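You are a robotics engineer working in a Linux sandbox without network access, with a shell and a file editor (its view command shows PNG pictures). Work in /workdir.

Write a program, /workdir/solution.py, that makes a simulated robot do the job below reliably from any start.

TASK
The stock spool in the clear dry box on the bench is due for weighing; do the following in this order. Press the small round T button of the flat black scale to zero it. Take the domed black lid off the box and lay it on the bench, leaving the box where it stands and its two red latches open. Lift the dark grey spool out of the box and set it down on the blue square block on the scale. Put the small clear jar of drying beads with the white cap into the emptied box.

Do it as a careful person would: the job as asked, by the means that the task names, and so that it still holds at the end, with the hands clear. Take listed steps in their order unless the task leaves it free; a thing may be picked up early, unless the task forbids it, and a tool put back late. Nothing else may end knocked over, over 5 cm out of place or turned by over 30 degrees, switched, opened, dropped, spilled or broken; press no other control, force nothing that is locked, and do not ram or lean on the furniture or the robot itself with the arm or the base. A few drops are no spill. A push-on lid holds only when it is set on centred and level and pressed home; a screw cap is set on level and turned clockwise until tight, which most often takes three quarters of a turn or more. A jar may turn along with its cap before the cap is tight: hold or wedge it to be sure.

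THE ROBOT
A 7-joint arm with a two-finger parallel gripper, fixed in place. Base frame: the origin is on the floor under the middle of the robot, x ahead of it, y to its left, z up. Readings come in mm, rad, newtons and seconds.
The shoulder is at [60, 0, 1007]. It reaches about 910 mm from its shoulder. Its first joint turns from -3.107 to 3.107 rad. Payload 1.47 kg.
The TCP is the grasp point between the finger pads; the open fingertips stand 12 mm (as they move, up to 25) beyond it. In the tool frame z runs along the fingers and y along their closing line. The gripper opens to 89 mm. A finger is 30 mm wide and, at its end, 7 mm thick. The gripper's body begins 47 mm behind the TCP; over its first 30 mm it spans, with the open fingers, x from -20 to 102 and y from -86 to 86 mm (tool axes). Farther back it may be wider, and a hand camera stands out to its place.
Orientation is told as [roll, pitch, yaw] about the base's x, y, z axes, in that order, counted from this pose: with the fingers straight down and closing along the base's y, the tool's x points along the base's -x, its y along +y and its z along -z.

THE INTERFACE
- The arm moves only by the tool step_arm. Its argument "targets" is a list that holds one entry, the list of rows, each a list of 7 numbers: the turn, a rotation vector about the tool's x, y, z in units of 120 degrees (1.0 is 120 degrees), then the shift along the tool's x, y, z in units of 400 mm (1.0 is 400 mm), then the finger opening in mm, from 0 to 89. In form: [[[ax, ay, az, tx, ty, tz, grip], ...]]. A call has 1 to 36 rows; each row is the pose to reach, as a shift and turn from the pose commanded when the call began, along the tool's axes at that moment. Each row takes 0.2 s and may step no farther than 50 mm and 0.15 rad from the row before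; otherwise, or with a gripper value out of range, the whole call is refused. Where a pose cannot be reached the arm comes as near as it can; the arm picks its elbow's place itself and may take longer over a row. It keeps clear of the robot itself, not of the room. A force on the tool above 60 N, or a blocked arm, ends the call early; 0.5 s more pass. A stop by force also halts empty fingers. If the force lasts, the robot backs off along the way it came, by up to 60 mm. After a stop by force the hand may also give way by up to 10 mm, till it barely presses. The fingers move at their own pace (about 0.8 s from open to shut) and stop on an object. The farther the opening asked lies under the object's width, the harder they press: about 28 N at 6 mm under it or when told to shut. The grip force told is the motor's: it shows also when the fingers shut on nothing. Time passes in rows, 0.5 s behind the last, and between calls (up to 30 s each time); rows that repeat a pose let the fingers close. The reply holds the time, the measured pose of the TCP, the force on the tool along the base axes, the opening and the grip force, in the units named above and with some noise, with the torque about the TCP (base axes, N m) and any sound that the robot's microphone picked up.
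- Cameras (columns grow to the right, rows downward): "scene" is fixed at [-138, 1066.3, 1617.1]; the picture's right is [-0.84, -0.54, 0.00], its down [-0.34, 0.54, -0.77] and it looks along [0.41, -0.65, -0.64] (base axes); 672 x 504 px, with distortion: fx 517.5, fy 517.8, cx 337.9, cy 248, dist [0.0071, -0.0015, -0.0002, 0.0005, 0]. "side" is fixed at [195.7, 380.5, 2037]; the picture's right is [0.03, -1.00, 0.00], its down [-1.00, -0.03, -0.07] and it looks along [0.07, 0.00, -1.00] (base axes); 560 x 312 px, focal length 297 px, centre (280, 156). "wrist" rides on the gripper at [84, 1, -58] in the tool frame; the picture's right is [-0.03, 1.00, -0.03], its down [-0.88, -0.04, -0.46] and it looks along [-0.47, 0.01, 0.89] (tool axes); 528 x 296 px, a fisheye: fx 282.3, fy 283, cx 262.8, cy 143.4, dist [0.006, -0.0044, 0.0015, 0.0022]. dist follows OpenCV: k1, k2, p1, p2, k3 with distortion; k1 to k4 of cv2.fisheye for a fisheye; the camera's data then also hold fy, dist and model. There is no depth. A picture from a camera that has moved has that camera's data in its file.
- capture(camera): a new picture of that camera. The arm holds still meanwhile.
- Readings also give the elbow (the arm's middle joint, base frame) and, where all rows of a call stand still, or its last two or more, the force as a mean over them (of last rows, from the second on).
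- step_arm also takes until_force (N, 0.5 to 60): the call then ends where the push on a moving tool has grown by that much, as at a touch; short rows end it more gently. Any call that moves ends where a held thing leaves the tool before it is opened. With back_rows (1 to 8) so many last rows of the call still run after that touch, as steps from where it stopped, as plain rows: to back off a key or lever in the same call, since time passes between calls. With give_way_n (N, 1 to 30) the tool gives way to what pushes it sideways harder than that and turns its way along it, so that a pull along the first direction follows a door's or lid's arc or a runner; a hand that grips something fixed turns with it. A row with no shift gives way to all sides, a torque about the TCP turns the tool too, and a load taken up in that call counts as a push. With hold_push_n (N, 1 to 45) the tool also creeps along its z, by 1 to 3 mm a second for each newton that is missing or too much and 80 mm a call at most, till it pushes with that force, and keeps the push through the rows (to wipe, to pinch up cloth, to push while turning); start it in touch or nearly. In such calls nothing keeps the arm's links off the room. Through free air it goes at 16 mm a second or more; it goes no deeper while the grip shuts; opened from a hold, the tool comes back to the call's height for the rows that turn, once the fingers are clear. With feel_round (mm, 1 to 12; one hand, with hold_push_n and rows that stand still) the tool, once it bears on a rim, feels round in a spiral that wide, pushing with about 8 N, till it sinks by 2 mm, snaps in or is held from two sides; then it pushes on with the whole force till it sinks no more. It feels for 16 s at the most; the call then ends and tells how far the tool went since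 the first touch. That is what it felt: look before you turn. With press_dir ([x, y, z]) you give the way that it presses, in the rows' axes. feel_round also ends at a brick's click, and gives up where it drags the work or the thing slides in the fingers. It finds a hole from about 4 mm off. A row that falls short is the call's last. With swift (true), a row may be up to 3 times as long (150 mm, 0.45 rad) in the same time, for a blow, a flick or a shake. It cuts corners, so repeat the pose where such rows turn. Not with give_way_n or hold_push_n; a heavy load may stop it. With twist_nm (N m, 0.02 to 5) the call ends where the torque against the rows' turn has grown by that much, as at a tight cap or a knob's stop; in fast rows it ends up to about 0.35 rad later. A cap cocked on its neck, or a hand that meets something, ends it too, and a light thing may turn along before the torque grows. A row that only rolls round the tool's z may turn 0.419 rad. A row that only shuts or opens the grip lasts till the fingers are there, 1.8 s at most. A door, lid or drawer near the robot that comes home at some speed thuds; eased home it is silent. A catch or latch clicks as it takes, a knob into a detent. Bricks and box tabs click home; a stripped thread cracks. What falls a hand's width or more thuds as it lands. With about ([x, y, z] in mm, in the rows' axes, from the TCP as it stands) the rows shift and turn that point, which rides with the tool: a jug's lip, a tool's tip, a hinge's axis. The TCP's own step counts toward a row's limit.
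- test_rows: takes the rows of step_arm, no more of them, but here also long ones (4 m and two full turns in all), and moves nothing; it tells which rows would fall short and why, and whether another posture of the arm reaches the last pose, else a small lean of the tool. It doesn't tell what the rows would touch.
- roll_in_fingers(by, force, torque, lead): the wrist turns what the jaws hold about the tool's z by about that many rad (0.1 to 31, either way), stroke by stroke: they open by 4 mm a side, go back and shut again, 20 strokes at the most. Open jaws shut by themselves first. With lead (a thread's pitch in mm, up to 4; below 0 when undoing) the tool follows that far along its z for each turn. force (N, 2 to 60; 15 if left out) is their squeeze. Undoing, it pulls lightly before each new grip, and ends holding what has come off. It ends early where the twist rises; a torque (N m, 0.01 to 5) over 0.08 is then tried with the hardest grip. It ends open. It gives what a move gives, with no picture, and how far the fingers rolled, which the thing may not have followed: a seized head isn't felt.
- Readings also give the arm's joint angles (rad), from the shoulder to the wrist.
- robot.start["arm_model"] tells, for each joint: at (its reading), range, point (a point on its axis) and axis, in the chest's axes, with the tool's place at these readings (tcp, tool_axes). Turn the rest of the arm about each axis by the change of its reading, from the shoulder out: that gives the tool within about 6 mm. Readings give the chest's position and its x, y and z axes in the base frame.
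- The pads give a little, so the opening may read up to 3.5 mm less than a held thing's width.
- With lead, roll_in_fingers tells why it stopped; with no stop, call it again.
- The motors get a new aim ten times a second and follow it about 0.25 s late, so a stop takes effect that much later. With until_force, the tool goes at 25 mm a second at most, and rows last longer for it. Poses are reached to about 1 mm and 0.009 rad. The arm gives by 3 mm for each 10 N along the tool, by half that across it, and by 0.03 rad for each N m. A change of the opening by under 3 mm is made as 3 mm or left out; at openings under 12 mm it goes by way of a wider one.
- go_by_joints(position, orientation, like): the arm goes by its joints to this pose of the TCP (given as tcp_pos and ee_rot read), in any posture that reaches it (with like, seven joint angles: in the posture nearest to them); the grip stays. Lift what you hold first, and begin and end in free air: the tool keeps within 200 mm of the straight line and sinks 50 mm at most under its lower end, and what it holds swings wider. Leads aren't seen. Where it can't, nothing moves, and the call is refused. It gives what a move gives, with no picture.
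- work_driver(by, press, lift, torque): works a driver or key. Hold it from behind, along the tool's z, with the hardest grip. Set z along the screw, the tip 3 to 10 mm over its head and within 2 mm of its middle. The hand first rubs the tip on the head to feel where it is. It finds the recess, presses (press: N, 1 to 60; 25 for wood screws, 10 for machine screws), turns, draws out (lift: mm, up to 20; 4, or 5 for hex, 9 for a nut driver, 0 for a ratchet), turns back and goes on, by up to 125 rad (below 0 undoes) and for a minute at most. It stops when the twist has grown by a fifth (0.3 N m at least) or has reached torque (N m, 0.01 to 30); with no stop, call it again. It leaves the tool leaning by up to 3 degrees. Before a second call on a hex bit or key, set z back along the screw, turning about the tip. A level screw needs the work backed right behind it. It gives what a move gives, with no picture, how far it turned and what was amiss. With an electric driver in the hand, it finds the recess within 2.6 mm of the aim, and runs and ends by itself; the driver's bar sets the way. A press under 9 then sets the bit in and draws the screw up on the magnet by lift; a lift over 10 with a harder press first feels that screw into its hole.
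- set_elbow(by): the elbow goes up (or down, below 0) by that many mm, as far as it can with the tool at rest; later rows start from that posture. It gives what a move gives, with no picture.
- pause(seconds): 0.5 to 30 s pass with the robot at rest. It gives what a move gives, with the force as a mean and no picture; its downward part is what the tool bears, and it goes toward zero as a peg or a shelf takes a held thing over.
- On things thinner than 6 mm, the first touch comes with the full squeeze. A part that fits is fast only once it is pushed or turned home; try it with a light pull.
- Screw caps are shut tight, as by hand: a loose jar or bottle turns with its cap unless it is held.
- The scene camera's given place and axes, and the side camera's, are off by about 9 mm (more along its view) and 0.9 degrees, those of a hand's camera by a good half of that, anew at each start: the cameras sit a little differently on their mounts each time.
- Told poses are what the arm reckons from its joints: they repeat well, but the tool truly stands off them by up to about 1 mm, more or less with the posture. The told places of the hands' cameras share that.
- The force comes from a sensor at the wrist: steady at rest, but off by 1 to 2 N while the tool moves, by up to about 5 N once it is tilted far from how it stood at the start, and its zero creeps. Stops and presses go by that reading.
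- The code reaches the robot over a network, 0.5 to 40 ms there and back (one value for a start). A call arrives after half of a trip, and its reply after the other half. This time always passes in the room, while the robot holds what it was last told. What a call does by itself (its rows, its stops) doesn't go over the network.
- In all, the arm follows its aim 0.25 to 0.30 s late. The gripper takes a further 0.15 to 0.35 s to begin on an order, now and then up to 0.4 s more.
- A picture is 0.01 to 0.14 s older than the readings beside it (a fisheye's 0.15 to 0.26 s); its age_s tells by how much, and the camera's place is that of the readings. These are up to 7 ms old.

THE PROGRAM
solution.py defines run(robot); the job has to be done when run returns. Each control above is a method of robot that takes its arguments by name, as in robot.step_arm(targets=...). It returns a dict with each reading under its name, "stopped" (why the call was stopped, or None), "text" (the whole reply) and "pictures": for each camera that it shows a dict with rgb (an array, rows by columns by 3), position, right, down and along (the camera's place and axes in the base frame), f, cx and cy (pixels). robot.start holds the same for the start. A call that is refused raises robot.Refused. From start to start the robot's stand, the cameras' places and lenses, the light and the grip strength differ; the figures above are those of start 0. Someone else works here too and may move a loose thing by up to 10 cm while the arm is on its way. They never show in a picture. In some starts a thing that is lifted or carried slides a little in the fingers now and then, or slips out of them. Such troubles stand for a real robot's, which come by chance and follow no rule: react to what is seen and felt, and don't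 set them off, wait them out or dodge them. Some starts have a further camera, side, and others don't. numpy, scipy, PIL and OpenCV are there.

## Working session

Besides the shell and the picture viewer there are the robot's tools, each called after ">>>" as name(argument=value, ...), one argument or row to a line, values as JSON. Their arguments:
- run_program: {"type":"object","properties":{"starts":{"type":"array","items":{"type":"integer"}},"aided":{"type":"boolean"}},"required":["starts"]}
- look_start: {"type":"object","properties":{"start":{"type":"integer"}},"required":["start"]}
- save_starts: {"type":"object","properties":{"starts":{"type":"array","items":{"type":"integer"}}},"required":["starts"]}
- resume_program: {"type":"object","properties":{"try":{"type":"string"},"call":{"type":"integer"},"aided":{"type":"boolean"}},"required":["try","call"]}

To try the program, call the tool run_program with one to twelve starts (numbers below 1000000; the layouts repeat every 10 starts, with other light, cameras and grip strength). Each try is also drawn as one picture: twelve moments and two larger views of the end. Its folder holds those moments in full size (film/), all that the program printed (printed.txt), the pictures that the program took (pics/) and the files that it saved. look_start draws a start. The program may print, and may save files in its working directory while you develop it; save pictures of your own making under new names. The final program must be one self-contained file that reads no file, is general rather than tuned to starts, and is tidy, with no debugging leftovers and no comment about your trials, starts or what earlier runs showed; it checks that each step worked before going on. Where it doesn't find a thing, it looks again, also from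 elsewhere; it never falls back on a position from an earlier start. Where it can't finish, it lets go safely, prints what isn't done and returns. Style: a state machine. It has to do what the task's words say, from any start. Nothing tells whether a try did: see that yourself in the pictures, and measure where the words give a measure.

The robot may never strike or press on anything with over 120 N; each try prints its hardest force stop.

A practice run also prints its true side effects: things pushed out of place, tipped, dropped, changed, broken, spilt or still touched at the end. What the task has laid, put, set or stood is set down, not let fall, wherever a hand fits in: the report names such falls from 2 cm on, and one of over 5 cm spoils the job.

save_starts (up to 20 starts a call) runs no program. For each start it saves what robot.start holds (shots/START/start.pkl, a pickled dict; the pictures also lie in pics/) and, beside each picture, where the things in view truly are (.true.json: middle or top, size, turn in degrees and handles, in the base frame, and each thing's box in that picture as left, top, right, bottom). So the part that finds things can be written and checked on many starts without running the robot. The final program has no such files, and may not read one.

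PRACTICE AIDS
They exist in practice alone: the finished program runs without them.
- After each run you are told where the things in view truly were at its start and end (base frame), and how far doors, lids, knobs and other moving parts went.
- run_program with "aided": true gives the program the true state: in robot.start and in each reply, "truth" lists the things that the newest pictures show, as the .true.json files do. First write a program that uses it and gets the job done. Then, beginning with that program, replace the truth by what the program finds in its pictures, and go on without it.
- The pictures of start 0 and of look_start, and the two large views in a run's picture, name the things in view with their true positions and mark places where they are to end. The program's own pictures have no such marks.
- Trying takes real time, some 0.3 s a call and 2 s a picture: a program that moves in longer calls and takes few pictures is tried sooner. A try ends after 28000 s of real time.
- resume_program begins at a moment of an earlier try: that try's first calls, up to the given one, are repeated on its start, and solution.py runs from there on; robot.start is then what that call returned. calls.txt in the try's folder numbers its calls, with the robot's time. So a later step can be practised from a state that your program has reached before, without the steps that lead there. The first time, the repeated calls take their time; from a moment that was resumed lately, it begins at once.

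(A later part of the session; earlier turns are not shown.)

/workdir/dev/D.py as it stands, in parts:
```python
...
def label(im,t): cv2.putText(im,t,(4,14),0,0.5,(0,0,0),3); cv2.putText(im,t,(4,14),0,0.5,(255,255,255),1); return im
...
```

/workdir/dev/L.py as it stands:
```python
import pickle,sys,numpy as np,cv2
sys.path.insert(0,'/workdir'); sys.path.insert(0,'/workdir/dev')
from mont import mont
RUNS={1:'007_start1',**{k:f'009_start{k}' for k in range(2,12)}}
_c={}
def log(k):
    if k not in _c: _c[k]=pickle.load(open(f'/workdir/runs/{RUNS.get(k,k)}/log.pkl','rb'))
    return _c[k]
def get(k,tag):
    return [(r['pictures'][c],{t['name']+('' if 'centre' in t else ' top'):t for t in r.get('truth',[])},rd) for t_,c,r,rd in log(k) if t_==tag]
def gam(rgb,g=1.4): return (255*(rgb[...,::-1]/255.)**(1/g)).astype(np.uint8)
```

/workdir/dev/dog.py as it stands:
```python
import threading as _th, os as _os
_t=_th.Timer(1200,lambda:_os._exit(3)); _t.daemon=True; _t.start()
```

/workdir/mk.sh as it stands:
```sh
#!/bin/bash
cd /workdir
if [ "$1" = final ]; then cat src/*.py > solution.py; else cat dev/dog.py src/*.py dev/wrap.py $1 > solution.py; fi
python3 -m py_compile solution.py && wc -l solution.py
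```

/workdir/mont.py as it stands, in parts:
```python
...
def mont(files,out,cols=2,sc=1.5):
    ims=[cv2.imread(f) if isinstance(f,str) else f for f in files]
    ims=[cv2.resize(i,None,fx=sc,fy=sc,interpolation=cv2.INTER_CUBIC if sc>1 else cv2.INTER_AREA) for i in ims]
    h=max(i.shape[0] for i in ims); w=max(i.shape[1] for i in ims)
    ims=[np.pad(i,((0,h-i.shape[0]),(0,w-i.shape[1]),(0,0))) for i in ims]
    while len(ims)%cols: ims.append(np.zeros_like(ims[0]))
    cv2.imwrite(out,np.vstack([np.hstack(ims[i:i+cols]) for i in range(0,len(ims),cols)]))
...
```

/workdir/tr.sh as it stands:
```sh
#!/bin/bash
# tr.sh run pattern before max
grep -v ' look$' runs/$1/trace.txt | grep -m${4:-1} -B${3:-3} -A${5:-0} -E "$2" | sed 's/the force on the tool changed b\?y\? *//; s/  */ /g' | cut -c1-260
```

>>> run_program(
  starts=[120,121,122,123,124,125,126,127,128,129],
)

```text
start 120: the program ran to its end; ended at 219 s after 140 calls; force stops 0; side effects: none; picture: runs/046_start120/film.png
truly, at the start (base frame, mm): kitchen scale tare button middle [568.0, 154.0, 872.0], slid to -0.0 (shut 0.0, open 2.0); rear dry box middle [242.0, 579.0, 940.0], turned -41.0 degrees; filament spool middle [242.0, 579.0, 961.0], turned 49.0 degrees; weighing riser top [599.0, 290.0, 901.0], turned -63.0 degrees; desiccant jar middle [21.0, 705.0, 917.0], turned -41.0 degrees; rear dry box right latch middle [302.0, 527.0, 1033.0], turned to 60.0 degrees (shut 0.0, open 60.0); rear dry box lid middle [242.0, 579.0, 1056.0], turned -41.0 degrees; rear dry box left latch middle [182.0, 631.0, 1033.0], turned to 60.0 degrees (shut 0.0, open 60.0)
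truly, at the end (base frame, mm): kitchen scale tare button middle [568.0, 154.0, 872.0], slid to -0.0 (shut 0.0, open 2.0); rear dry box middle [242.0, 579.0, 940.0], turned -41.0 degrees; filament spool middle [596.0, 286.0, 1001.0], turned 49.0 degrees; weighing riser top [599.0, 290.0, 901.0], turned -63.0 degrees; desiccant jar middle [243.0, 578.0, 929.0], turned 5.0 degrees; rear dry box left latch middle [182.0, 631.0, 1033.0], turned to 60.0 degrees (shut 0.0, open 60.0); rear dry box right latch middle [302.0, 527.0, 1033.0], turned to 60.0 degrees (shut 0.0, open 60.0); jar lid middle [242.0, 578.0, 989.0], turned 5.0 degrees; rear dry box lid middle [409.0, 421.0, 882.0], turned -41.0 degrees; sanding block middle [406.0, 721.0, 868.0], turned -22.0 degrees; nail brush middle [306.0, 824.0, 870.0], turned -105.0 degrees; printed clip middle [491.0, 616.0, 861.0], turned 153.0 degrees; sponge middle [164.0, 856.0, 869.0]
truly, parts that move: kitchen scale tare button slides from 0 (shut) to 2 (open) mm: -0 at the start, -0 to 0.6 on the way, -0 at the end; rear dry box right latch turns from 0 (shut) to 60 (open) degrees: 60 at the start, 59.9 to 60 on the way, 60 at the end; rear dry box left latch turns from 0 (shut) to 60 (open) degrees: 60 at the start, 60 to 60 on the way, 60 at the end; tool drawer slides from 0 (shut) to 380 (open) mm: 36.1 at the start, 36.1 to 36.1 on the way, 36.1 at the end; spares drawer slides from 0 (shut) to 380 (open) mm: 0 at the start, 0 to 0 on the way, 0 at the end; dryer heat dial turns from -50 (shut) to 50 (open) degrees: -50 at the start, -50 to -50 on the way, -50 at the end; dryer start key slides from 0 (shut) to 2 (open) mm: -0 at the start, -0 to -0 on the way, -0 at the end

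start 121: the program ran to its end; ended at 221 s after 141 calls; force stops 0; side effects: none; picture: runs/046_start121/film.png
truly, at the start (base frame, mm): kitchen scale tare button middle [545.0, 60.0, 867.0], slid to -0.0 (shut 0.0, open 2.0); rear dry box middle [304.0, 538.0, 935.0], turned -52.0 degrees; filament spool middle [304.0, 538.0, 956.0], turned 39.0 degrees; weighing riser top [604.0, 148.0, 896.0], turned -42.0 degrees; desiccant jar middle [110.0, 703.0, 912.0], turned -52.0 degrees
truly, at the end (base frame, mm): kitchen scale tare button middle [545.0, 60.0, 867.0], slid to -0.0 (shut 0.0, open 2.0); rear dry box middle [304.0, 536.0, 935.0], turned -52.0 degrees; filament spool middle [598.0, 143.0, 996.0], turned 38.0 degrees; weighing riser top [603.0, 148.0, 896.0], turned -42.0 degrees; desiccant jar middle [299.0, 533.0, 919.0], turned -9.0 degrees; rear dry box left latch middle [255.0, 599.0, 1028.0], turned to 60.0 degrees (shut 0.0, open 60.0); rear dry box right latch middle [353.0, 474.0, 1028.0], turned to 60.0 degrees (shut 0.0, open 60.0); jar lid middle [293.0, 529.0, 979.0], turned -9.0 degrees; rear dry box lid middle [440.0, 350.0, 877.0], turned -52.0 degrees; printed clip middle [509.0, 526.0, 856.0], turned 111.0 degrees; sanding block middle [520.0, 639.0, 863.0], turned -14.0 degrees; sponge middle [313.0, 817.0, 864.0]; nail brush middle [441.0, 767.0, 865.0], turned -75.0 degrees
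truly, parts that move: kitchen scale tare button slides from 0 (shut) to 2 (open) mm: -0 at the start, -0 to 0.9 on the way, -0 at the end; rear dry box right latch turns from 0 (shut) to 60 (open) degrees: 60 at the start, 60 to 60 on the way, 60 at the end; rear dry box left latch turns from 0 (shut) to 60 (open) degrees: 60 at the start, 60 to 60 on the way, 60 at the end; dryer start key slides from 0 (shut) to 2 (open) mm: -0 at the start, -0 to -0 on the way, -0 at the end; tool drawer slides from 0 (shut) to 380 (open) mm: 27.5 at the start, 27.5 to 27.5 on the way, 27.5 at the end; spares drawer slides from 0 (shut) to 380 (open) mm: 0 at the start, 0 to 0 on the way, 0 at the end; dryer heat dial turns from -50 (shut) to 50 (open) degrees: -50 at the start, -50 to -50 on the way, -50 at the end

start 122: the program ran to its end; ended at 215 s after 139 calls; force stops 0; side effects: none; picture: runs/046_start122/film.png
truly, at the start (base frame, mm): kitchen scale tare button middle [589.0, 100.0, 874.0], slid to -0.0 (shut 0.0, open 2.0); rear dry box middle [319.0, 562.0, 942.0], turned -48.0 degrees; filament spool middle [319.0, 562.0, 962.0], turned 42.0 degrees; weighing riser top [643.0, 222.0, 902.0], turned 15.0 degrees; desiccant jar middle [115.0, 716.0, 919.0], turned -48.0 degrees; rear dry box top [319.0, 562.0, 865.0], turned -48.0 degrees; rear dry box lid middle [319.0, 562.0, 1058.0], turned -48.0 degrees; rear dry box right latch middle [372.0, 503.0, 1035.0], turned to 60.0 degrees (shut 0.0, open 60.0); rear dry box left latch middle [266.0, 622.0, 1035.0], turned to 60.0 degrees (shut 0.0, open 60.0); jar lid middle [115.0, 716.0, 979.0], turned -48.0 degrees
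truly, at the end (base frame, mm): kitchen scale tare button middle [589.0, 100.0, 874.0], slid to -0.0 (shut 0.0, open 2.0); rear dry box middle [319.0, 562.0, 942.0], turned -48.0 degrees; filament spool middle [640.0, 218.0, 1003.0], turned 42.0 degrees; weighing riser top [643.0, 222.0, 902.0], turned 15.0 degrees; desiccant jar middle [314.0, 558.0, 926.0], turned -2.0 degrees; rear dry box right latch middle [372.0, 503.0, 1035.0], turned to 60.0 degrees (shut 0.0, open 60.0); rear dry box left latch middle [266.0, 622.0, 1035.0], turned to 60.0 degrees (shut 0.0, open 60.0); jar lid middle [309.0, 554.0, 985.0], turned -2.0 degrees; rear dry box lid middle [465.0, 383.0, 883.0], turned -48.0 degrees; nail brush middle [359.0, 770.0, 872.0], turned -43.0 degrees; printed clip middle [521.0, 606.0, 863.0], turned 163.0 degrees; sanding block middle [494.0, 685.0, 870.0], turned 2.0 degrees; sponge middle [277.0, 846.0, 871.0]
truly, parts that move: kitchen scale tare button slides from 0 (shut) to 2 (open) mm: -0 at the start, -0 to 2 on the way, -0 at the end; rear dry box right latch turns from 0 (shut) to 60 (open) degrees: 60 at the start, 60 to 60 on the way, 60 at the end; rear dry box left latch turns from 0 (shut) to 60 (open) degrees: 60 at the start, 60 to 60 on the way, 60 at the end; tool drawer slides from 0 (shut) to 380 (open) mm: 0 at the start, 0 to 0 on the way, 0 at the end; spares drawer slides from 0 (shut) to 380 (open) mm: 0 at the start, 0 to 0 on the way, 0 at the end; dryer heat dial turns from -50 (shut) to 50 (open) degrees: -50 at the start, -50 to -50 on the way, -50 at the end

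start 123: the program ran to its end; ended at 318 s after 201 calls; force stops 0; side effects: none; picture: runs/046_start123/film.png
truly, at the start (base frame, mm): kitchen scale tare button middle [598.0, 102.0, 866.0], slid to -0.0 (shut 0.0, open 2.0); rear dry box middle [303.0, 549.0, 934.0], turned -45.0 degrees; filament spool middle [303.0, 549.0, 954.0], turned 45.0 degrees; weighing riser top [642.0, 231.0, 894.0], turned 98.0 degrees; desiccant jar middle [92.0, 691.0, 911.0], turned -45.0 degrees; rear dry box lid middle [303.0, 549.0, 1050.0], turned -45.0 degrees; rear dry box right latch middle [359.0, 493.0, 1026.0], turned to 60.0 degrees (shut 0.0, open 60.0); rear dry box left latch middle [248.0, 606.0, 1026.0], turned to 60.0 degrees (shut 0.0, open 60.0); jar lid middle [92.0, 691.0, 971.0], turned -45.0 degrees
truly, at the end (base frame, mm): kitchen scale tare button middle [599.0, 102.0, 866.0], slid to -0.0 (shut 0.0, open 2.0); rear dry box middle [305.0, 548.0, 934.0], turned -45.0 degrees; filament spool middle [648.0, 235.0, 995.0], turned -135.0 degrees; weighing riser top [642.0, 231.0, 894.0], turned 98.0 degrees; desiccant jar middle [304.0, 549.0, 922.0], turned 3.0 degrees; rear dry box right latch middle [360.0, 492.0, 1027.0], turned to 59.8 degrees (shut 0.0, open 60.0); rear dry box left latch middle [249.0, 605.0, 1026.0], turned to 60.0 degrees (shut 0.0, open 60.0); jar lid middle [303.0, 548.0, 982.0], turned 3.0 degrees; rear dry box lid middle [451.0, 379.0, 875.0], turned -44.0 degrees; printed clip middle [512.0, 547.0, 855.0], turned -18.0 degrees; sanding block middle [512.0, 653.0, 862.0], turned -29.0 degrees; nail brush middle [420.0, 794.0, 864.0], turned -114.0 degrees; sponge middle [247.0, 824.0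, 863.0]
truly, parts that move: kitchen scale tare button slides from 0 (shut) to 2 (open) mm: -0 at the start, -0 to 2 on the way, -0 at the end; rear dry box right latch turns from 0 (shut) to 60 (open) degrees: 60 at the start, 59.8 to 60 on the way, 59.8 at the end; rear dry box left latch turns from 0 (shut) to 60 (open) degrees: 60 at the start, 60 to 60 on the way, 60 at the end; tool drawer slides from 0 (shut) to 380 (open) mm: 0 at the start, 0 to 0 on the way, 0 at the end; spares drawer slides from 0 (shut) to 380 (open) mm: 65.1 at the start, 65.1 to 65.1 on the way, 65.1 at the end; dryer heat dial turns from -50 (shut) to 50 (open) degrees: -50 at the start, -50 to -50 on the way, -50 at the end

start 124: the program ran to its end; ended at 265 s after 166 calls; force stops 0; side effects: none; picture: runs/046_start124/film.png
truly, at the start (base frame, mm): kitchen scale tare button middle [581.0, 161.0, 860.0], slid to -0.0 (shut 0.0, open 2.0); rear dry box middle [302.0, 619.0, 928.0], turned -47.0 degrees; filament spool middle [302.0, 619.0, 949.0], turned 43.0 degrees; weighing riser top [628.0, 286.0, 889.0], turned 112.0 degrees; desiccant jar middle [96.0, 768.0, 905.0], turned -47.0 degrees
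truly, at the end (base frame, mm): kitchen scale tare button middle [581.0, 161.0, 860.0], slid to -0.0 (shut 0.0, open 2.0); rear dry box middle [302.0, 619.0, 928.0], turned -47.0 degrees; filament spool middle [624.0, 282.0, 989.0], turned 43.0 degrees; weighing riser top [629.0, 286.0, 889.0], turned 112.0 degrees; desiccant jar middle [308.0, 621.0, 912.0], turned -2.0 degrees; rear dry box right latch middle [356.0, 560.0, 1021.0], turned to 60.0 degrees (shut 0.0, open 60.0); rear dry box left latch middle [248.0, 677.0, 1021.0], turned to 60.0 degrees (shut 0.0, open 60.0); jar lid middle [313.0, 625.0, 972.0], turned -2.0 degrees; printed clip middle [487.0, 588.0, 849.0], turned -171.0 degrees; rear dry box lid middle [457.0, 428.0, 870.0], turned -47.0 degrees; nail brush middle [381.0, 827.0, 858.0], turned -139.0 degrees; sanding block middle [498.0, 744.0, 856.0], turned -34.0 degrees
truly, parts that move: kitchen scale tare button slides from 0 (shut) to 2 (open) mm: -0 at the start, -0 to 0.6 on the way, -0 at the end; rear dry box right latch turns from 0 (shut) to 60 (open) degrees: 60 at the start, 60 to 60 on the way, 60 at the end; rear dry box left latch turns from 0 (shut) to 60 (open) degrees: 60 at the start, 60 to 60 on the way, 60 at the end; tool drawer slides from 0 (shut) to 380 (open) mm: 67 at the start, 67 to 67 on the way, 67 at the end; spares drawer slides from 0 (shut) to 380 (open) mm: 0 at the start, 0 to 0 on the way, 0 at the end; dryer heat dial turns from -50 (shut) to 50 (open) degrees: -50 at the start, -50 to -50 on the way, -50 at the end

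start 125: the program ran to its end; ended at 224 s after 141 calls; force stops 0; side effects: none; picture: runs/046_start125/film.png
truly, at the start (base frame, mm): kitchen scale tare button middle [629.0, 50.0, 864.0], slid to -0.0 (shut 0.0, open 2.0); rear dry box middle [365.0, 516.0, 932.0], turned -49.0 degrees; filament spool middle [365.0, 516.0, 953.0], turned 41.0 degrees; weighing riser top [679.0, 181.0, 893.0], turned -48.0 degrees; desiccant jar middle [164.0, 672.0, 909.0], turned -49.0 degrees
truly, at the end (base frame, mm): kitchen scale tare button middle [629.0, 50.0, 864.0], slid to -0.0 (shut 0.0, open 2.0); rear dry box middle [366.0, 516.0, 932.0], turned -49.0 degrees; filament spool middle [675.0, 177.0, 993.0], turned 41.0 degrees; weighing riser top [679.0, 180.0, 893.0], turned -48.0 degrees; desiccant jar middle [361.0, 512.0, 916.0], turned 2.0 degrees; rear dry box left latch middle [314.0, 576.0, 1025.0], turned to 60.0 degrees (shut 0.0, open 60.0); rear dry box right latch middle [418.0, 456.0, 1025.0], turned to 60.0 degrees (shut 0.0, open 60.0); jar lid middle [356.0, 507.0, 976.0], turned 2.0 degrees; rear dry box lid middle [507.0, 336.0, 874.0], turned -49.0 degrees; sanding block middle [530.0, 632.0, 860.0], turned 13.0 degrees; printed clip middle [601.0, 550.0, 853.0], turned -172.0 degrees; sponge middle [324.0, 794.0, 862.0]; nail brush middle [433.0, 778.0, 862.0], turned -85.0 degrees
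truly, parts that move: kitchen scale tare button slides from 0 (shut) to 2 (open) mm: -0 at the start, -0 to 1.3 on the way, -0 at the end; rear dry box right latch turns from 0 (shut) to 60 (open) degrees: 60 at the start, 60 to 60 on the way, 60 at the end; rear dry box left latch turns from 0 (shut) to 60 (open) degrees: 60 at the start, 60 to 60 on the way, 60 at the end; tool drawer slides from 0 (shut) to 380 (open) mm: 0 at the start, 0 to 0 on the way, 0 at the end; spares drawer slides from 0 (shut) to 380 (open) mm: 0 at the start, 0 to 0 on the way, 0 at the end; dryer heat dial turns from -50 (shut) to 50 (open) degrees: -50 at the start, -50 to -50 on the way, -50 at the end

start 126: the program ran to its end; ended at 282 s after 176 calls; force stops 0; side effects: none; picture: runs/046_start126/film.png
truly, at the start (base frame, mm): kitchen scale tare button middle [640.0, 185.0, 874.0], slid to -0.0 (shut 0.0, open 2.0); rear dry box middle [318.0, 613.0, 942.0], turned -42.0 degrees; filament spool middle [318.0, 613.0, 963.0], turned 49.0 degrees; weighing riser top [683.0, 307.0, 903.0], turned 90.0 degrees; desiccant jar middle [98.0, 742.0, 919.0], turned -42.0 degrees; rear dry box right latch middle [377.0, 560.0, 1035.0], turned to 60.0 degrees (shut 0.0, open 60.0); rear dry box lid middle [318.0, 613.0, 1058.0], turned -42.0 degrees
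truly, at the end (base frame, mm): kitchen scale tare button middle [640.0, 185.0, 874.0], slid to -0.0 (shut 0.0, open 2.0); rear dry box middle [318.0, 613.0, 942.0], turned -42.0 degrees; filament spool middle [680.0, 300.0, 1003.0], turned 48.0 degrees; weighing riser top [683.0, 307.0, 903.0], turned 90.0 degrees; desiccant jar middle [319.0, 613.0, 930.0], turned -7.0 degrees; rear dry box right latch middle [378.0, 560.0, 1035.0], turned to 60.0 degrees (shut 0.0, open 60.0); rear dry box left latch middle [259.0, 666.0, 1035.0], turned to 60.0 degrees (shut 0.0, open 60.0); jar lid middle [320.0, 613.0, 990.0], turned -7.0 degrees; rear dry box lid middle [485.0, 452.0, 884.0], turned -42.0 degrees; sanding block middle [466.0, 749.0, 870.0], turned 20.0 degrees; printed clip middle [515.0, 665.0, 863.0], turned -17.0 degrees; nail brush middle [411.0, 822.0, 872.0], turned -137.0 degrees
truly, parts that move: kitchen scale tare button slides from 0 (shut) to 2 (open) mm: -0 at the start, -0 to 0.8 on the way, -0 at the end; rear dry box right latch turns from 0 (shut) to 60 (open) degrees: 60 at the start, 60 to 60 on the way, 60 at the end; rear dry box left latch turns from 0 (shut) to 60 (open) degrees: 60 at the start, 60 to 60 on the way, 60 at the end; tool drawer slides from 0 (shut) to 380 (open) mm: 0 at the start, 0 to 0 on the way, 0 at the end; spares drawer slides from 0 (shut) to 380 (open) mm: 0 at the start, 0 to 0 on the way, 0 at the end; dryer heat dial turns from -50 (shut) to 50 (open) degrees: -50 at the start, -50 to -50 on the way, -50 at the end

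start 127: the program ran to its end; ended at 231 s after 141 calls; force stops 0; side effects: none; picture: runs/046_start127/film.png
truly, at the start (base frame, mm): kitchen scale tare button middle [635.0, 170.0, 875.0], slid to -0.0 (shut 0.0, open 2.0); rear dry box middle [305.0, 592.0, 943.0], turned -41.0 degrees; filament spool middle [305.0, 592.0, 963.0], turned 50.0 degrees; weighing riser top [652.0, 300.0, 903.0], turned -144.0 degrees; desiccant jar middle [83.0, 717.0, 920.0], turned -41.0 degrees; rear dry box right latch middle [365.0, 540.0, 1036.0], turned to 60.0 degrees (shut 0.0, open 60.0); rear dry box lid middle [305.0, 592.0, 1059.0], turned -41.0 degrees; rear dry box left latch middle [245.0, 644.0, 1036.0], turned to 60.0 degrees (shut 0.0, open 60.0)
truly, at the end (base frame, mm): kitchen scale tare button middle [635.0, 170.0, 875.0], slid to -0.0 (shut 0.0, open 2.0); rear dry box middle [305.0, 591.0, 943.0], turned -40.0 degrees; filament spool middle [651.0, 295.0, 1004.0], turned 49.0 degrees; weighing riser top [652.0, 300.0, 903.0], turned -144.0 degrees; desiccant jar middle [305.0, 591.0, 931.0], turned 11.0 degrees; rear dry box right latch middle [365.0, 540.0, 1036.0], turned to 60.0 degrees (shut 0.0, open 60.0); rear dry box left latch middle [244.0, 643.0, 1036.0], turned to 60.0 degrees (shut 0.0, open 60.0); jar lid middle [305.0, 591.0, 991.0], turned 11.0 degrees; rear dry box lid middle [473.0, 434.0, 884.0], turned -40.0 degrees; nail brush middle [345.0, 789.0, 873.0], turned -128.0 degrees; sanding block middle [480.0, 703.0, 871.0], turned 55.0 degrees; printed clip middle [545.0, 615.0, 864.0], turned 126.0 degrees
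truly, parts that move: kitchen scale tare button slides from 0 (shut) to 2 (open) mm: -0 at the start, -0 to 0.7 on the way, -0 at the end; rear dry box right latch turns from 0 (shut) to 60 (open) degrees: 60 at the start, 60 to 60 on the way, 60 at the end; rear dry box left latch turns from 0 (shut) to 60 (open) degrees: 60 at the start, 60 to 60 on the way, 60 at the end; tool drawer slides from 0 (shut) to 380 (open) mm: 0 at the start, 0 to 0 on the way, 0 at the end; spares drawer slides from 0 (shut) to 380 (open) mm: 0 at the start, 0 to 0 on the way, 0 at the end; dryer heat dial turns from -50 (shut) to 50 (open) degrees: -50 at the start, -50 to -50 on the way, -50 at the end; dryer start key slides from 0 (shut) to 2 (open) mm: -0 at the start, -0 to -0 on the way, -0 at the end

start 128: the program ran to its end; ended at 284 s after 183 calls; force stops 0; side effects: none; picture: runs/046_start128/film.png
truly, at the start (base frame, mm): kitchen scale tare button middle [546.0, 225.0, 879.0], slid to -0.0 (shut 0.0, open 2.0); rear dry box middle [208.0, 640.0, 946.0], turned -39.0 degrees; filament spool middle [208.0, 640.0, 967.0], turned 51.0 degrees; weighing riser top [563.0, 347.0, 907.0], turned -94.0 degrees; desiccant jar middle [-17.0, 761.0, 923.0], turned -39.0 degrees; rear dry box top [208.0, 640.0, 869.0], turned -39.0 degrees; rear dry box lid middle [208.0, 640.0, 1062.0], turned -39.0 degrees; rear dry box left latch middle [147.0, 691.0, 1039.0], turned to 60.0 degrees (shut 0.0, open 60.0); rear dry box right latch middle [269.0, 590.0, 1039.0], turned to 60.0 degrees (shut 0.0, open 60.0); jar lid middle [-17.0, 761.0, 983.0], turned -39.0 degrees
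truly, at the end (base frame, mm): kitchen scale tare button middle [546.0, 225.0, 879.0], slid to -0.0 (shut 0.0, open 2.0); rear dry box middle [208.0, 640.0, 946.0], turned -40.0 degrees; filament spool middle [560.0, 341.0, 1007.0], turned 51.0 degrees; weighing riser top [564.0, 348.0, 907.0], turned -94.0 degrees; desiccant jar middle [209.0, 639.0, 935.0], turned -11.0 degrees; rear dry box right latch middle [270.0, 590.0, 1039.0], turned to 60.0 degrees (shut 0.0, open 60.0); rear dry box left latch middle [147.0, 691.0, 1039.0], turned to 60.0 degrees (shut 0.0, open 60.0); jar lid middle [209.0, 640.0, 995.0], turned -11.0 degrees; rear dry box lid middle [380.0, 487.0, 888.0], turned -39.0 degrees; printed clip middle [407.0, 697.0, 867.0], turned 169.0 degrees; sanding block middle [348.0, 803.0, 874.0], turned 25.0 degrees; nail brush middle [266.0, 913.0, 876.0], turned -125.0 degrees
truly, parts that move: kitchen scale tare button slides from 0 (shut) to 2 (open) mm: -0 at the start, -0 to -0 on the way, -0 at the end; rear dry box left latch turns from 0 (shut) to 60 (open) degrees: 60 at the start, 60 to 60 on the way, 60 at the end; rear dry box right latch turns from 0 (shut) to 60 (open) degrees: 60 at the start, 60 to 60 on the way, 60 at the end; tool drawer slides from 0 (shut) to 380 (open) mm: 43.9 at the start, 43.9 to 43.9 on the way, 43.9 at the end; dryer heat dial turns from -50 (shut) to 50 (open) degrees: -50 at the start, -50 to -50 on the way, -50 at the end

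start 129: the program ran to its end; ended at 221 s after 141 calls; force stops 0; side effects: none; picture: runs/046_start129/film.png
truly, at the start (base frame, mm): kitchen scale tare button middle [591.0, 130.0, 867.0], slid to -0.0 (shut 0.0, open 2.0); rear dry box middle [330.0, 598.0, 935.0], turned -49.0 degrees; filament spool middle [330.0, 598.0, 956.0], turned 41.0 degrees; weighing riser top [642.0, 254.0, 895.0], turned -91.0 degrees; desiccant jar middle [129.0, 755.0, 912.0], turned -49.0 degrees; rear dry box right latch middle [382.0, 538.0, 1028.0], turned to 60.0 degrees (shut 0.0, open 60.0); rear dry box lid middle [330.0, 598.0, 1051.0], turned -49.0 degrees; rear dry box left latch middle [278.0, 658.0, 1028.0], turned to 60.0 degrees (shut 0.0, open 60.0)
truly, at the end (base frame, mm): kitchen scale tare button middle [592.0, 131.0, 867.0], slid to -0.0 (shut 0.0, open 2.0); rear dry box middle [331.0, 597.0, 935.0], turned -50.0 degrees; filament spool middle [649.0, 258.0, 996.0], turned -140.0 degrees; weighing riser top [643.0, 254.0, 895.0], turned -90.0 degrees; desiccant jar middle [326.0, 594.0, 919.0], turned -3.0 degrees; rear dry box right latch middle [383.0, 537.0, 1028.0], turned to 60.0 degrees (shut 0.0, open 60.0); rear dry box left latch middle [280.0, 658.0, 1028.0], turned to 60.0 degrees (shut 0.0, open 60.0); jar lid middle [320.0, 590.0, 978.0], turned -3.0 degrees; rear dry box lid middle [472.0, 416.0, 876.0], turned -50.0 degrees; printed clip middle [521.0, 574.0, 856.0], turned 180.0 degrees; sanding block middle [519.0, 678.0, 863.0], turned -18.0 degrees; nail brush middle [456.0, 805.0, 865.0], turned -143.0 degrees
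truly, parts that move: kitchen scale tare button slides from 0 (shut) to 2 (open) mm: -0 at the start, -0 to 0.3 on the way, -0 at the end; rear dry box right latch turns from 0 (shut) to 60 (open) degrees: 60 at the start, 60 to 60 on the way, 60 at the end; rear dry box left latch turns from 0 (shut) to 60 (open) degrees: 60 at the start, 60 to 60 on the way, 60 at the end; tool drawer slides from 0 (shut) to 380 (open) mm: 41.1 at the start, 41.1 to 41.1 on the way, 41.1 at the end; spares drawer slides from 0 (shut) to 380 (open) mm: 0 at the start, 0 to 0 on the way, 0 at the end; dryer heat dial turns from -50 (shut) to 50 (open) degrees: -50 at the start, -50 to -50 on the way, -50 at the end; dryer start key slides from 0 (shut) to 2 (open) mm: -0 at the start, -0 to -0 on the way, -0 at the end
```

```bash
cd /workdir && cat runs/046_*/printed.txt; cat > /tmp/a.py <<'E'
import sys; sys.path.insert(0,'dev')
from D import *
ims=[]
for d in sorted(glob.glob('runs/046_*')):
    im=cv2.imread(sorted(glob.glob(d+'/pics/*_wrist.png'))[12]); h,w=im.shape[:2]
    ims.append(label(cv2.resize(im[int(.15*h):int(.85*h),int(.1*w):int(.7*w)],(180,118)).copy(),d[-3:]))
mont(ims,'v/d.png',5,1.0)
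ims=[]
for s in (123,124,126,128):
    fs=sorted(glob.glob(f'runs/046_start{s}/pics/*_wrist.png'))[15:]
    row=[label(cv2.resize(cv2.imread(f),(190,107),interpolation=cv2.INTER_AREA),f'{s}:'+f.split('/')[-1][:3]) for f in fs]
    ims+=row+[0*row[0]]*(-len(row)%8)
mont(ims,'v/m.png',8,1.0)
E
python3 /tmp/a.py
```

```text
(no output)
```

View /workdir/v/d.png

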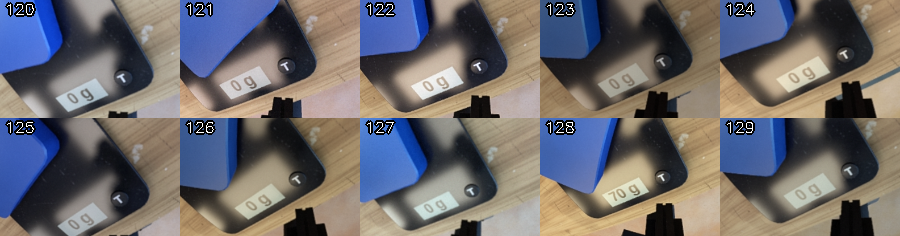

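View /workdir/v/m.png

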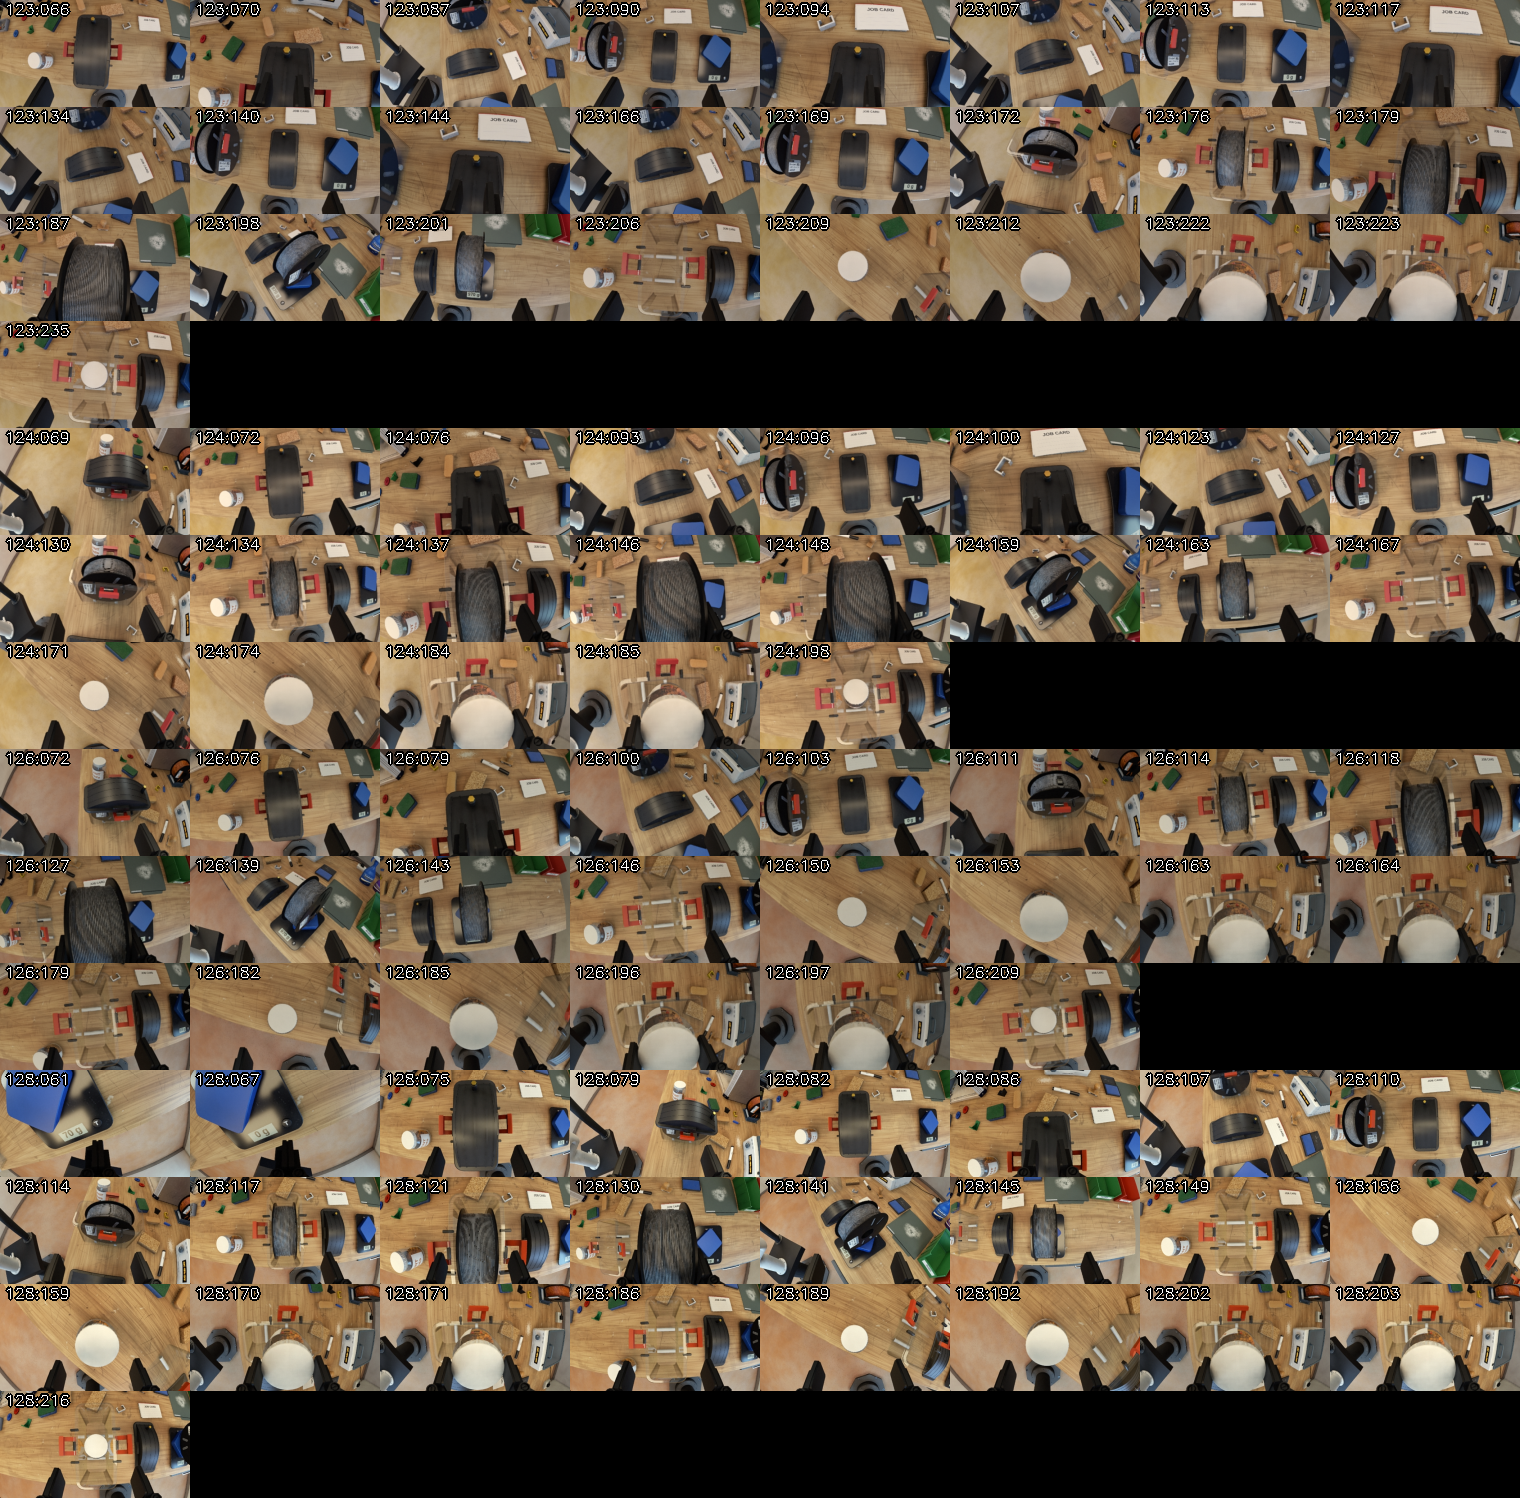

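```bash
cd /workdir && ./mk.sh
```

```text
1450 solution.py
```

>>> run_program(
  starts=[123,124,126,128],
  aided=true,
)

```text
start 123: the program ran to its end; ended at 218 s after 140 calls; force stops 0; side effects: none; picture: runs/047_start123/film.png
truly, at the start (base frame, mm): kitchen scale tare button middle [598.0, 102.0, 866.0], slid to -0.0 (shut 0.0, open 2.0); rear dry box middle [303.0, 549.0, 934.0], turned -45.0 degrees; filament spool middle [303.0, 549.0, 954.0], turned 45.0 degrees; weighing riser top [642.0, 231.0, 894.0], turned 98.0 degrees; desiccant jar middle [92.0, 691.0, 911.0], turned -45.0 degrees; rear dry box lid middle [303.0, 549.0, 1050.0], turned -45.0 degrees; rear dry box right latch middle [359.0, 493.0, 1026.0], turned to 60.0 degrees (shut 0.0, open 60.0); rear dry box left latch middle [248.0, 606.0, 1026.0], turned to 60.0 degrees (shut 0.0, open 60.0); jar lid middle [92.0, 691.0, 971.0], turned -45.0 degrees
truly, at the end (base frame, mm): kitchen scale tare button middle [598.0, 102.0, 866.0], slid to -0.0 (shut 0.0, open 2.0); rear dry box middle [304.0, 549.0, 934.0], turned -45.0 degrees; filament spool middle [647.0, 233.0, 995.0], turned -135.0 degrees; weighing riser top [642.0, 230.0, 894.0], turned 98.0 degrees; desiccant jar middle [301.0, 544.0, 918.0], turned 3.0 degrees; rear dry box top [304.0, 549.0, 857.0], turned -45.0 degrees; rear dry box right latch middle [360.0, 493.0, 1027.0], turned to 59.8 degrees (shut 0.0, open 60.0); rear dry box left latch middle [248.0, 606.0, 1026.0], turned to 60.0 degrees (shut 0.0, open 60.0); jar lid middle [296.0, 539.0, 977.0], turned 3.0 degrees; rear dry box lid middle [457.0, 377.0, 875.0], turned -45.0 degrees; printed clip middle [512.0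, 547.0, 855.0], turned -18.0 degrees; sanding block middle [512.0, 653.0, 862.0], turned -29.0 degrees; nail brush middle [420.0, 794.0, 864.0], turned -114.0 degrees; sponge middle [247.0, 824.0, 863.0]
truly, parts that move: kitchen scale tare button slides from 0 (shut) to 2 (open) mm: -0 at the start, -0 to 1.9 on the way, -0 at the end; rear dry box right latch turns from 0 (shut) to 60 (open) degrees: 60 at the start, 59.8 to 60 on the way, 59.8 at the end; rear dry box left latch turns from 0 (shut) to 60 (open) degrees: 60 at the start, 60 to 60 on the way, 60 at the end; tool drawer slides from 0 (shut) to 380 (open) mm: 0 at the start, 0 to 0 on the way, 0 at the end; spares drawer slides from 0 (shut) to 380 (open) mm: 65.1 at the start, 65.1 to 65.1 on the way, 65.1 at the end; dryer heat dial turns from -50 (shut) to 50 (open) degrees: -50 at the start, -50 to -50 on the way, -50 at the end
smooth

start 124: the program ran to its end; ended at 237 s after 145 calls; force stops 0; side effects: none; picture: runs/047_start124/film.png
truly, at the start (base frame, mm): kitchen scale tare button middle [581.0, 161.0, 860.0], slid to -0.0 (shut 0.0, open 2.0); rear dry box middle [302.0, 619.0, 928.0], turned -47.0 degrees; filament spool middle [302.0, 619.0, 949.0], turned 43.0 degrees; weighing riser top [628.0, 286.0, 889.0], turned 112.0 degrees; desiccant jar middle [96.0, 768.0, 905.0], turned -47.0 degrees
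truly, at the end (base frame, mm): kitchen scale tare button middle [581.0, 161.0, 860.0], slid to -0.0 (shut 0.0, open 2.0); rear dry box middle [302.0, 619.0, 928.0], turned -47.0 degrees; filament spool middle [634.0, 290.0, 989.0], turned -137.0 degrees; weighing riser top [629.0, 286.0, 889.0], turned 112.0 degrees; desiccant jar middle [297.0, 614.0, 912.0], turned -1.0 degrees; rear dry box right latch middle [356.0, 561.0, 1021.0], turned to 60.0 degrees (shut 0.0, open 60.0); rear dry box left latch middle [248.0, 677.0, 1021.0], turned to 60.0 degrees (shut 0.0, open 60.0); jar lid middle [292.0, 610.0, 972.0], turned -1.0 degrees; printed clip middle [487.0, 588.0, 849.0], turned -171.0 degrees; rear dry box lid middle [457.0, 436.0, 870.0], turned -47.0 degrees; nail brush middle [381.0, 827.0, 858.0], turned -139.0 degrees; sanding block middle [498.0, 744.0, 856.0], turned -34.0 degrees
truly, parts that move: kitchen scale tare button slides from 0 (shut) to 2 (open) mm: -0 at the start, -0 to 0.6 on the way, -0 at the end; rear dry box right latch turns from 0 (shut) to 60 (open) degrees: 60 at the start, 60 to 60 on the way, 60 at the end; rear dry box left latch turns from 0 (shut) to 60 (open) degrees: 60 at the start, 60 to 60 on the way, 60 at the end; tool drawer slides from 0 (shut) to 380 (open) mm: 67 at the start, 67 to 67 on the way, 67 at the end; spares drawer slides from 0 (shut) to 380 (open) mm: 0 at the start, 0 to 0 on the way, 0 at the end; dryer heat dial turns from -50 (shut) to 50 (open) degrees: -50 at the start, -50 to -50 on the way, -50 at the end
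smooth

start 126: the program ran to its end; ended at 231 s after 141 calls; force stops 0; side effects: none; picture: runs/047_start126/film.png
truly, at the start (base frame, mm): kitchen scale tare button middle [640.0, 185.0, 874.0], slid to -0.0 (shut 0.0, open 2.0); rear dry box middle [318.0, 613.0, 942.0], turned -42.0 degrees; filament spool middle [318.0, 613.0, 963.0], turned 49.0 degrees; weighing riser top [683.0, 307.0, 903.0], turned 90.0 degrees; desiccant jar middle [98.0, 742.0, 919.0], turned -42.0 degrees; rear dry box right latch middle [377.0, 560.0, 1035.0], turned to 60.0 degrees (shut 0.0, open 60.0); rear dry box lid middle [318.0, 613.0, 1058.0], turned -42.0 degrees
truly, at the end (base frame, mm): kitchen scale tare button middle [640.0, 185.0, 874.0], slid to -0.0 (shut 0.0, open 2.0); rear dry box middle [318.0, 613.0, 942.0], turned -42.0 degrees; filament spool middle [681.0, 302.0, 1003.0], turned 48.0 degrees; weighing riser top [683.0, 307.0, 903.0], turned 90.0 degrees; desiccant jar middle [319.0, 612.0, 930.0], turned 10.0 degrees; rear dry box right latch middle [378.0, 560.0, 1035.0], turned to 60.0 degrees (shut 0.0, open 60.0); rear dry box left latch middle [259.0, 666.0, 1035.0], turned to 60.0 degrees (shut 0.0, open 60.0); jar lid middle [320.0, 613.0, 990.0], turned 10.0 degrees; rear dry box lid middle [484.0, 453.0, 884.0], turned -42.0 degrees; sanding block middle [466.0, 749.0, 870.0], turned 20.0 degrees; printed clip middle [515.0, 665.0, 863.0], turned -17.0 degrees; nail brush middle [411.0, 822.0, 872.0], turned -137.0 degrees
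truly, parts that move: kitchen scale tare button slides from 0 (shut) to 2 (open) mm: -0 at the start, -0 to 0.9 on the way, -0 at the end; rear dry box right latch turns from 0 (shut) to 60 (open) degrees: 60 at the start, 60 to 60 on the way, 60 at the end; rear dry box left latch turns from 0 (shut) to 60 (open) degrees: 60 at the start, 60 to 60 on the way, 60 at the end; tool drawer slides from 0 (shut) to 380 (open) mm: 0 at the start, 0 to 0 on the way, 0 at the end; spares drawer slides from 0 (shut) to 380 (open) mm: 0 at the start, 0 to 0 on the way, 0 at the end; dryer heat dial turns from -50 (shut) to 50 (open) degrees: -50 at the start, -50 to -50 on the way, -50 at the end
smooth

start 128: the program ran to its end; ended at 323 s after 215 calls; force stops 0; side effects: none; picture: runs/047_start128/film.png
truly, at the start (base frame, mm): kitchen scale tare button middle [546.0, 225.0, 879.0], slid to -0.0 (shut 0.0, open 2.0); rear dry box middle [208.0, 640.0, 946.0], turned -39.0 degrees; filament spool middle [208.0, 640.0, 967.0], turned 51.0 degrees; weighing riser top [563.0, 347.0, 907.0], turned -94.0 degrees; desiccant jar middle [-17.0, 761.0, 923.0], turned -39.0 degrees; rear dry box top [208.0, 640.0, 869.0], turned -39.0 degrees; rear dry box lid middle [208.0, 640.0, 1062.0], turned -39.0 degrees; rear dry box left latch middle [147.0, 691.0, 1039.0], turned to 60.0 degrees (shut 0.0, open 60.0); rear dry box right latch middle [269.0, 590.0, 1039.0], turned to 60.0 degrees (shut 0.0, open 60.0); jar lid middle [-17.0, 761.0, 983.0], turned -39.0 degrees
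truly, at the end (base frame, mm): kitchen scale tare button middle [547.0, 225.0, 879.0], slid to -0.0 (shut 0.0, open 2.0); rear dry box middle [208.0, 640.0, 946.0], turned -39.0 degrees; filament spool middle [560.0, 341.0, 1007.0], turned 51.0 degrees; weighing riser top [563.0, 348.0, 907.0], turned -93.0 degrees; desiccant jar middle [13.0, 665.0, 923.0], turned -41.0 degrees; rear dry box top [208.0, 640.0, 869.0], turned -39.0 degrees; jar lid middle [13.0, 665.0, 983.0], turned -41.0 degrees; rear dry box left latch middle [147.0, 691.0, 1039.0], turned to 60.0 degrees (shut 0.0, open 60.0); rear dry box right latch middle [269.0, 590.0, 1039.0], turned to 60.0 degrees (shut 0.0, open 60.0); sponge middle [148.0, 939.0, 876.0]; printed bracket middle [15.0, 974.0, 879.0], turned 31.0 degrees
truly, parts that move: kitchen scale tare button slides from 0 (shut) to 2 (open) mm: -0 at the start, -0 to -0 on the way, -0 at the end; rear dry box left latch turns from 0 (shut) to 60 (open) degrees: 60 at the start, 60 to 60 on the way, 60 at the end; rear dry box right latch turns from 0 (shut) to 60 (open) degrees: 60 at the start, 60 to 60 on the way, 60 at the end; tool drawer slides from 0 (shut) to 380 (open) mm: 43.9 at the start, 43.9 to 43.9 on the way, 43.9 at the end; dryer heat dial turns from -50 (shut) to 50 (open) degrees: -50 at the start, -50 to -50 on the way, -50 at the end
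Not done: putting the jar into the box (the jar did not come to rest on the bench).
TROUBLE grip_jar Slipped('it slipped out of the fingers') | TROUBLE stow_jar Trouble("the jar caught on the box's rim") | TROUBLE stage_jar Trouble('the jar did not come to rest on the bench') | TROUBLE stage_jar Trouble('the jar did not come to rest on the bench') | TROUBLE stage_jar Trouble('the jar did not come to rest on the bench') | TROUBLE stage_jar Trouble('the jar did not come to rest on the bench') | TROUBLE stage_jar Trouble('the jar did not come to rest on the bench') | TROUBLE stage_jar Trouble('the jar did not come to rest on the bench') | TROUBLE stage_jar Trouble('the jar did not come to rest on the bench') | TROUBLE stage_jar Trouble('the jar did not come to rest on the bench')
```

```bash
cd /workdir && ./mk.sh final && cmp solution.py sol_046.py && echo "final restored"; for s in 126 128; do ./tr.sh 047_start$s "TROUBLE stow" 4 1 0 | cut -c1-170; done; grep -E " u(11|17)" runs/047_start128/trace.txt | head -2 | cut -c1-140
```

```text
1403 solution.py
final restored
 157 237.4 [ 182 600 1187] st 582 F [0.6, -0.2, -0.5] g 65.3 [jar in hand [-32. -1. 84.] tilt 16]
 158 238.3 [ 181 601 1186] st 581 F [0.7, -0.2, -0.8] g 65.3 [jar in hand [-32. -0. 83.] tilt 15]
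 161 239.1 [ 183 600 1182] st 577 F [0.5, -0.1, -0.4] g 65.3 [jar in hand [-32. 0. 84.] tilt 16]
 162 240.3 [ 182 600 1182] st 577 F [0.6, 0.3, 0.8] g 65.3 u4 row 3: [jar in hand [-32. 0. 83.] tilt 16]
TROUBLE stow_jar Trouble("the jar caught on the box's rim")
   38 52.0 [546 224 904] st 481 F [-0.6, 0.0, 1.5] g 0.0 u11 row 14: the force on the tool changed b   
   53 72.8 [547 225 904] st 482 F [-0.1, 0.1, 3.1] g 0.0 u17 row 18: the force on the tool changed b click  
```

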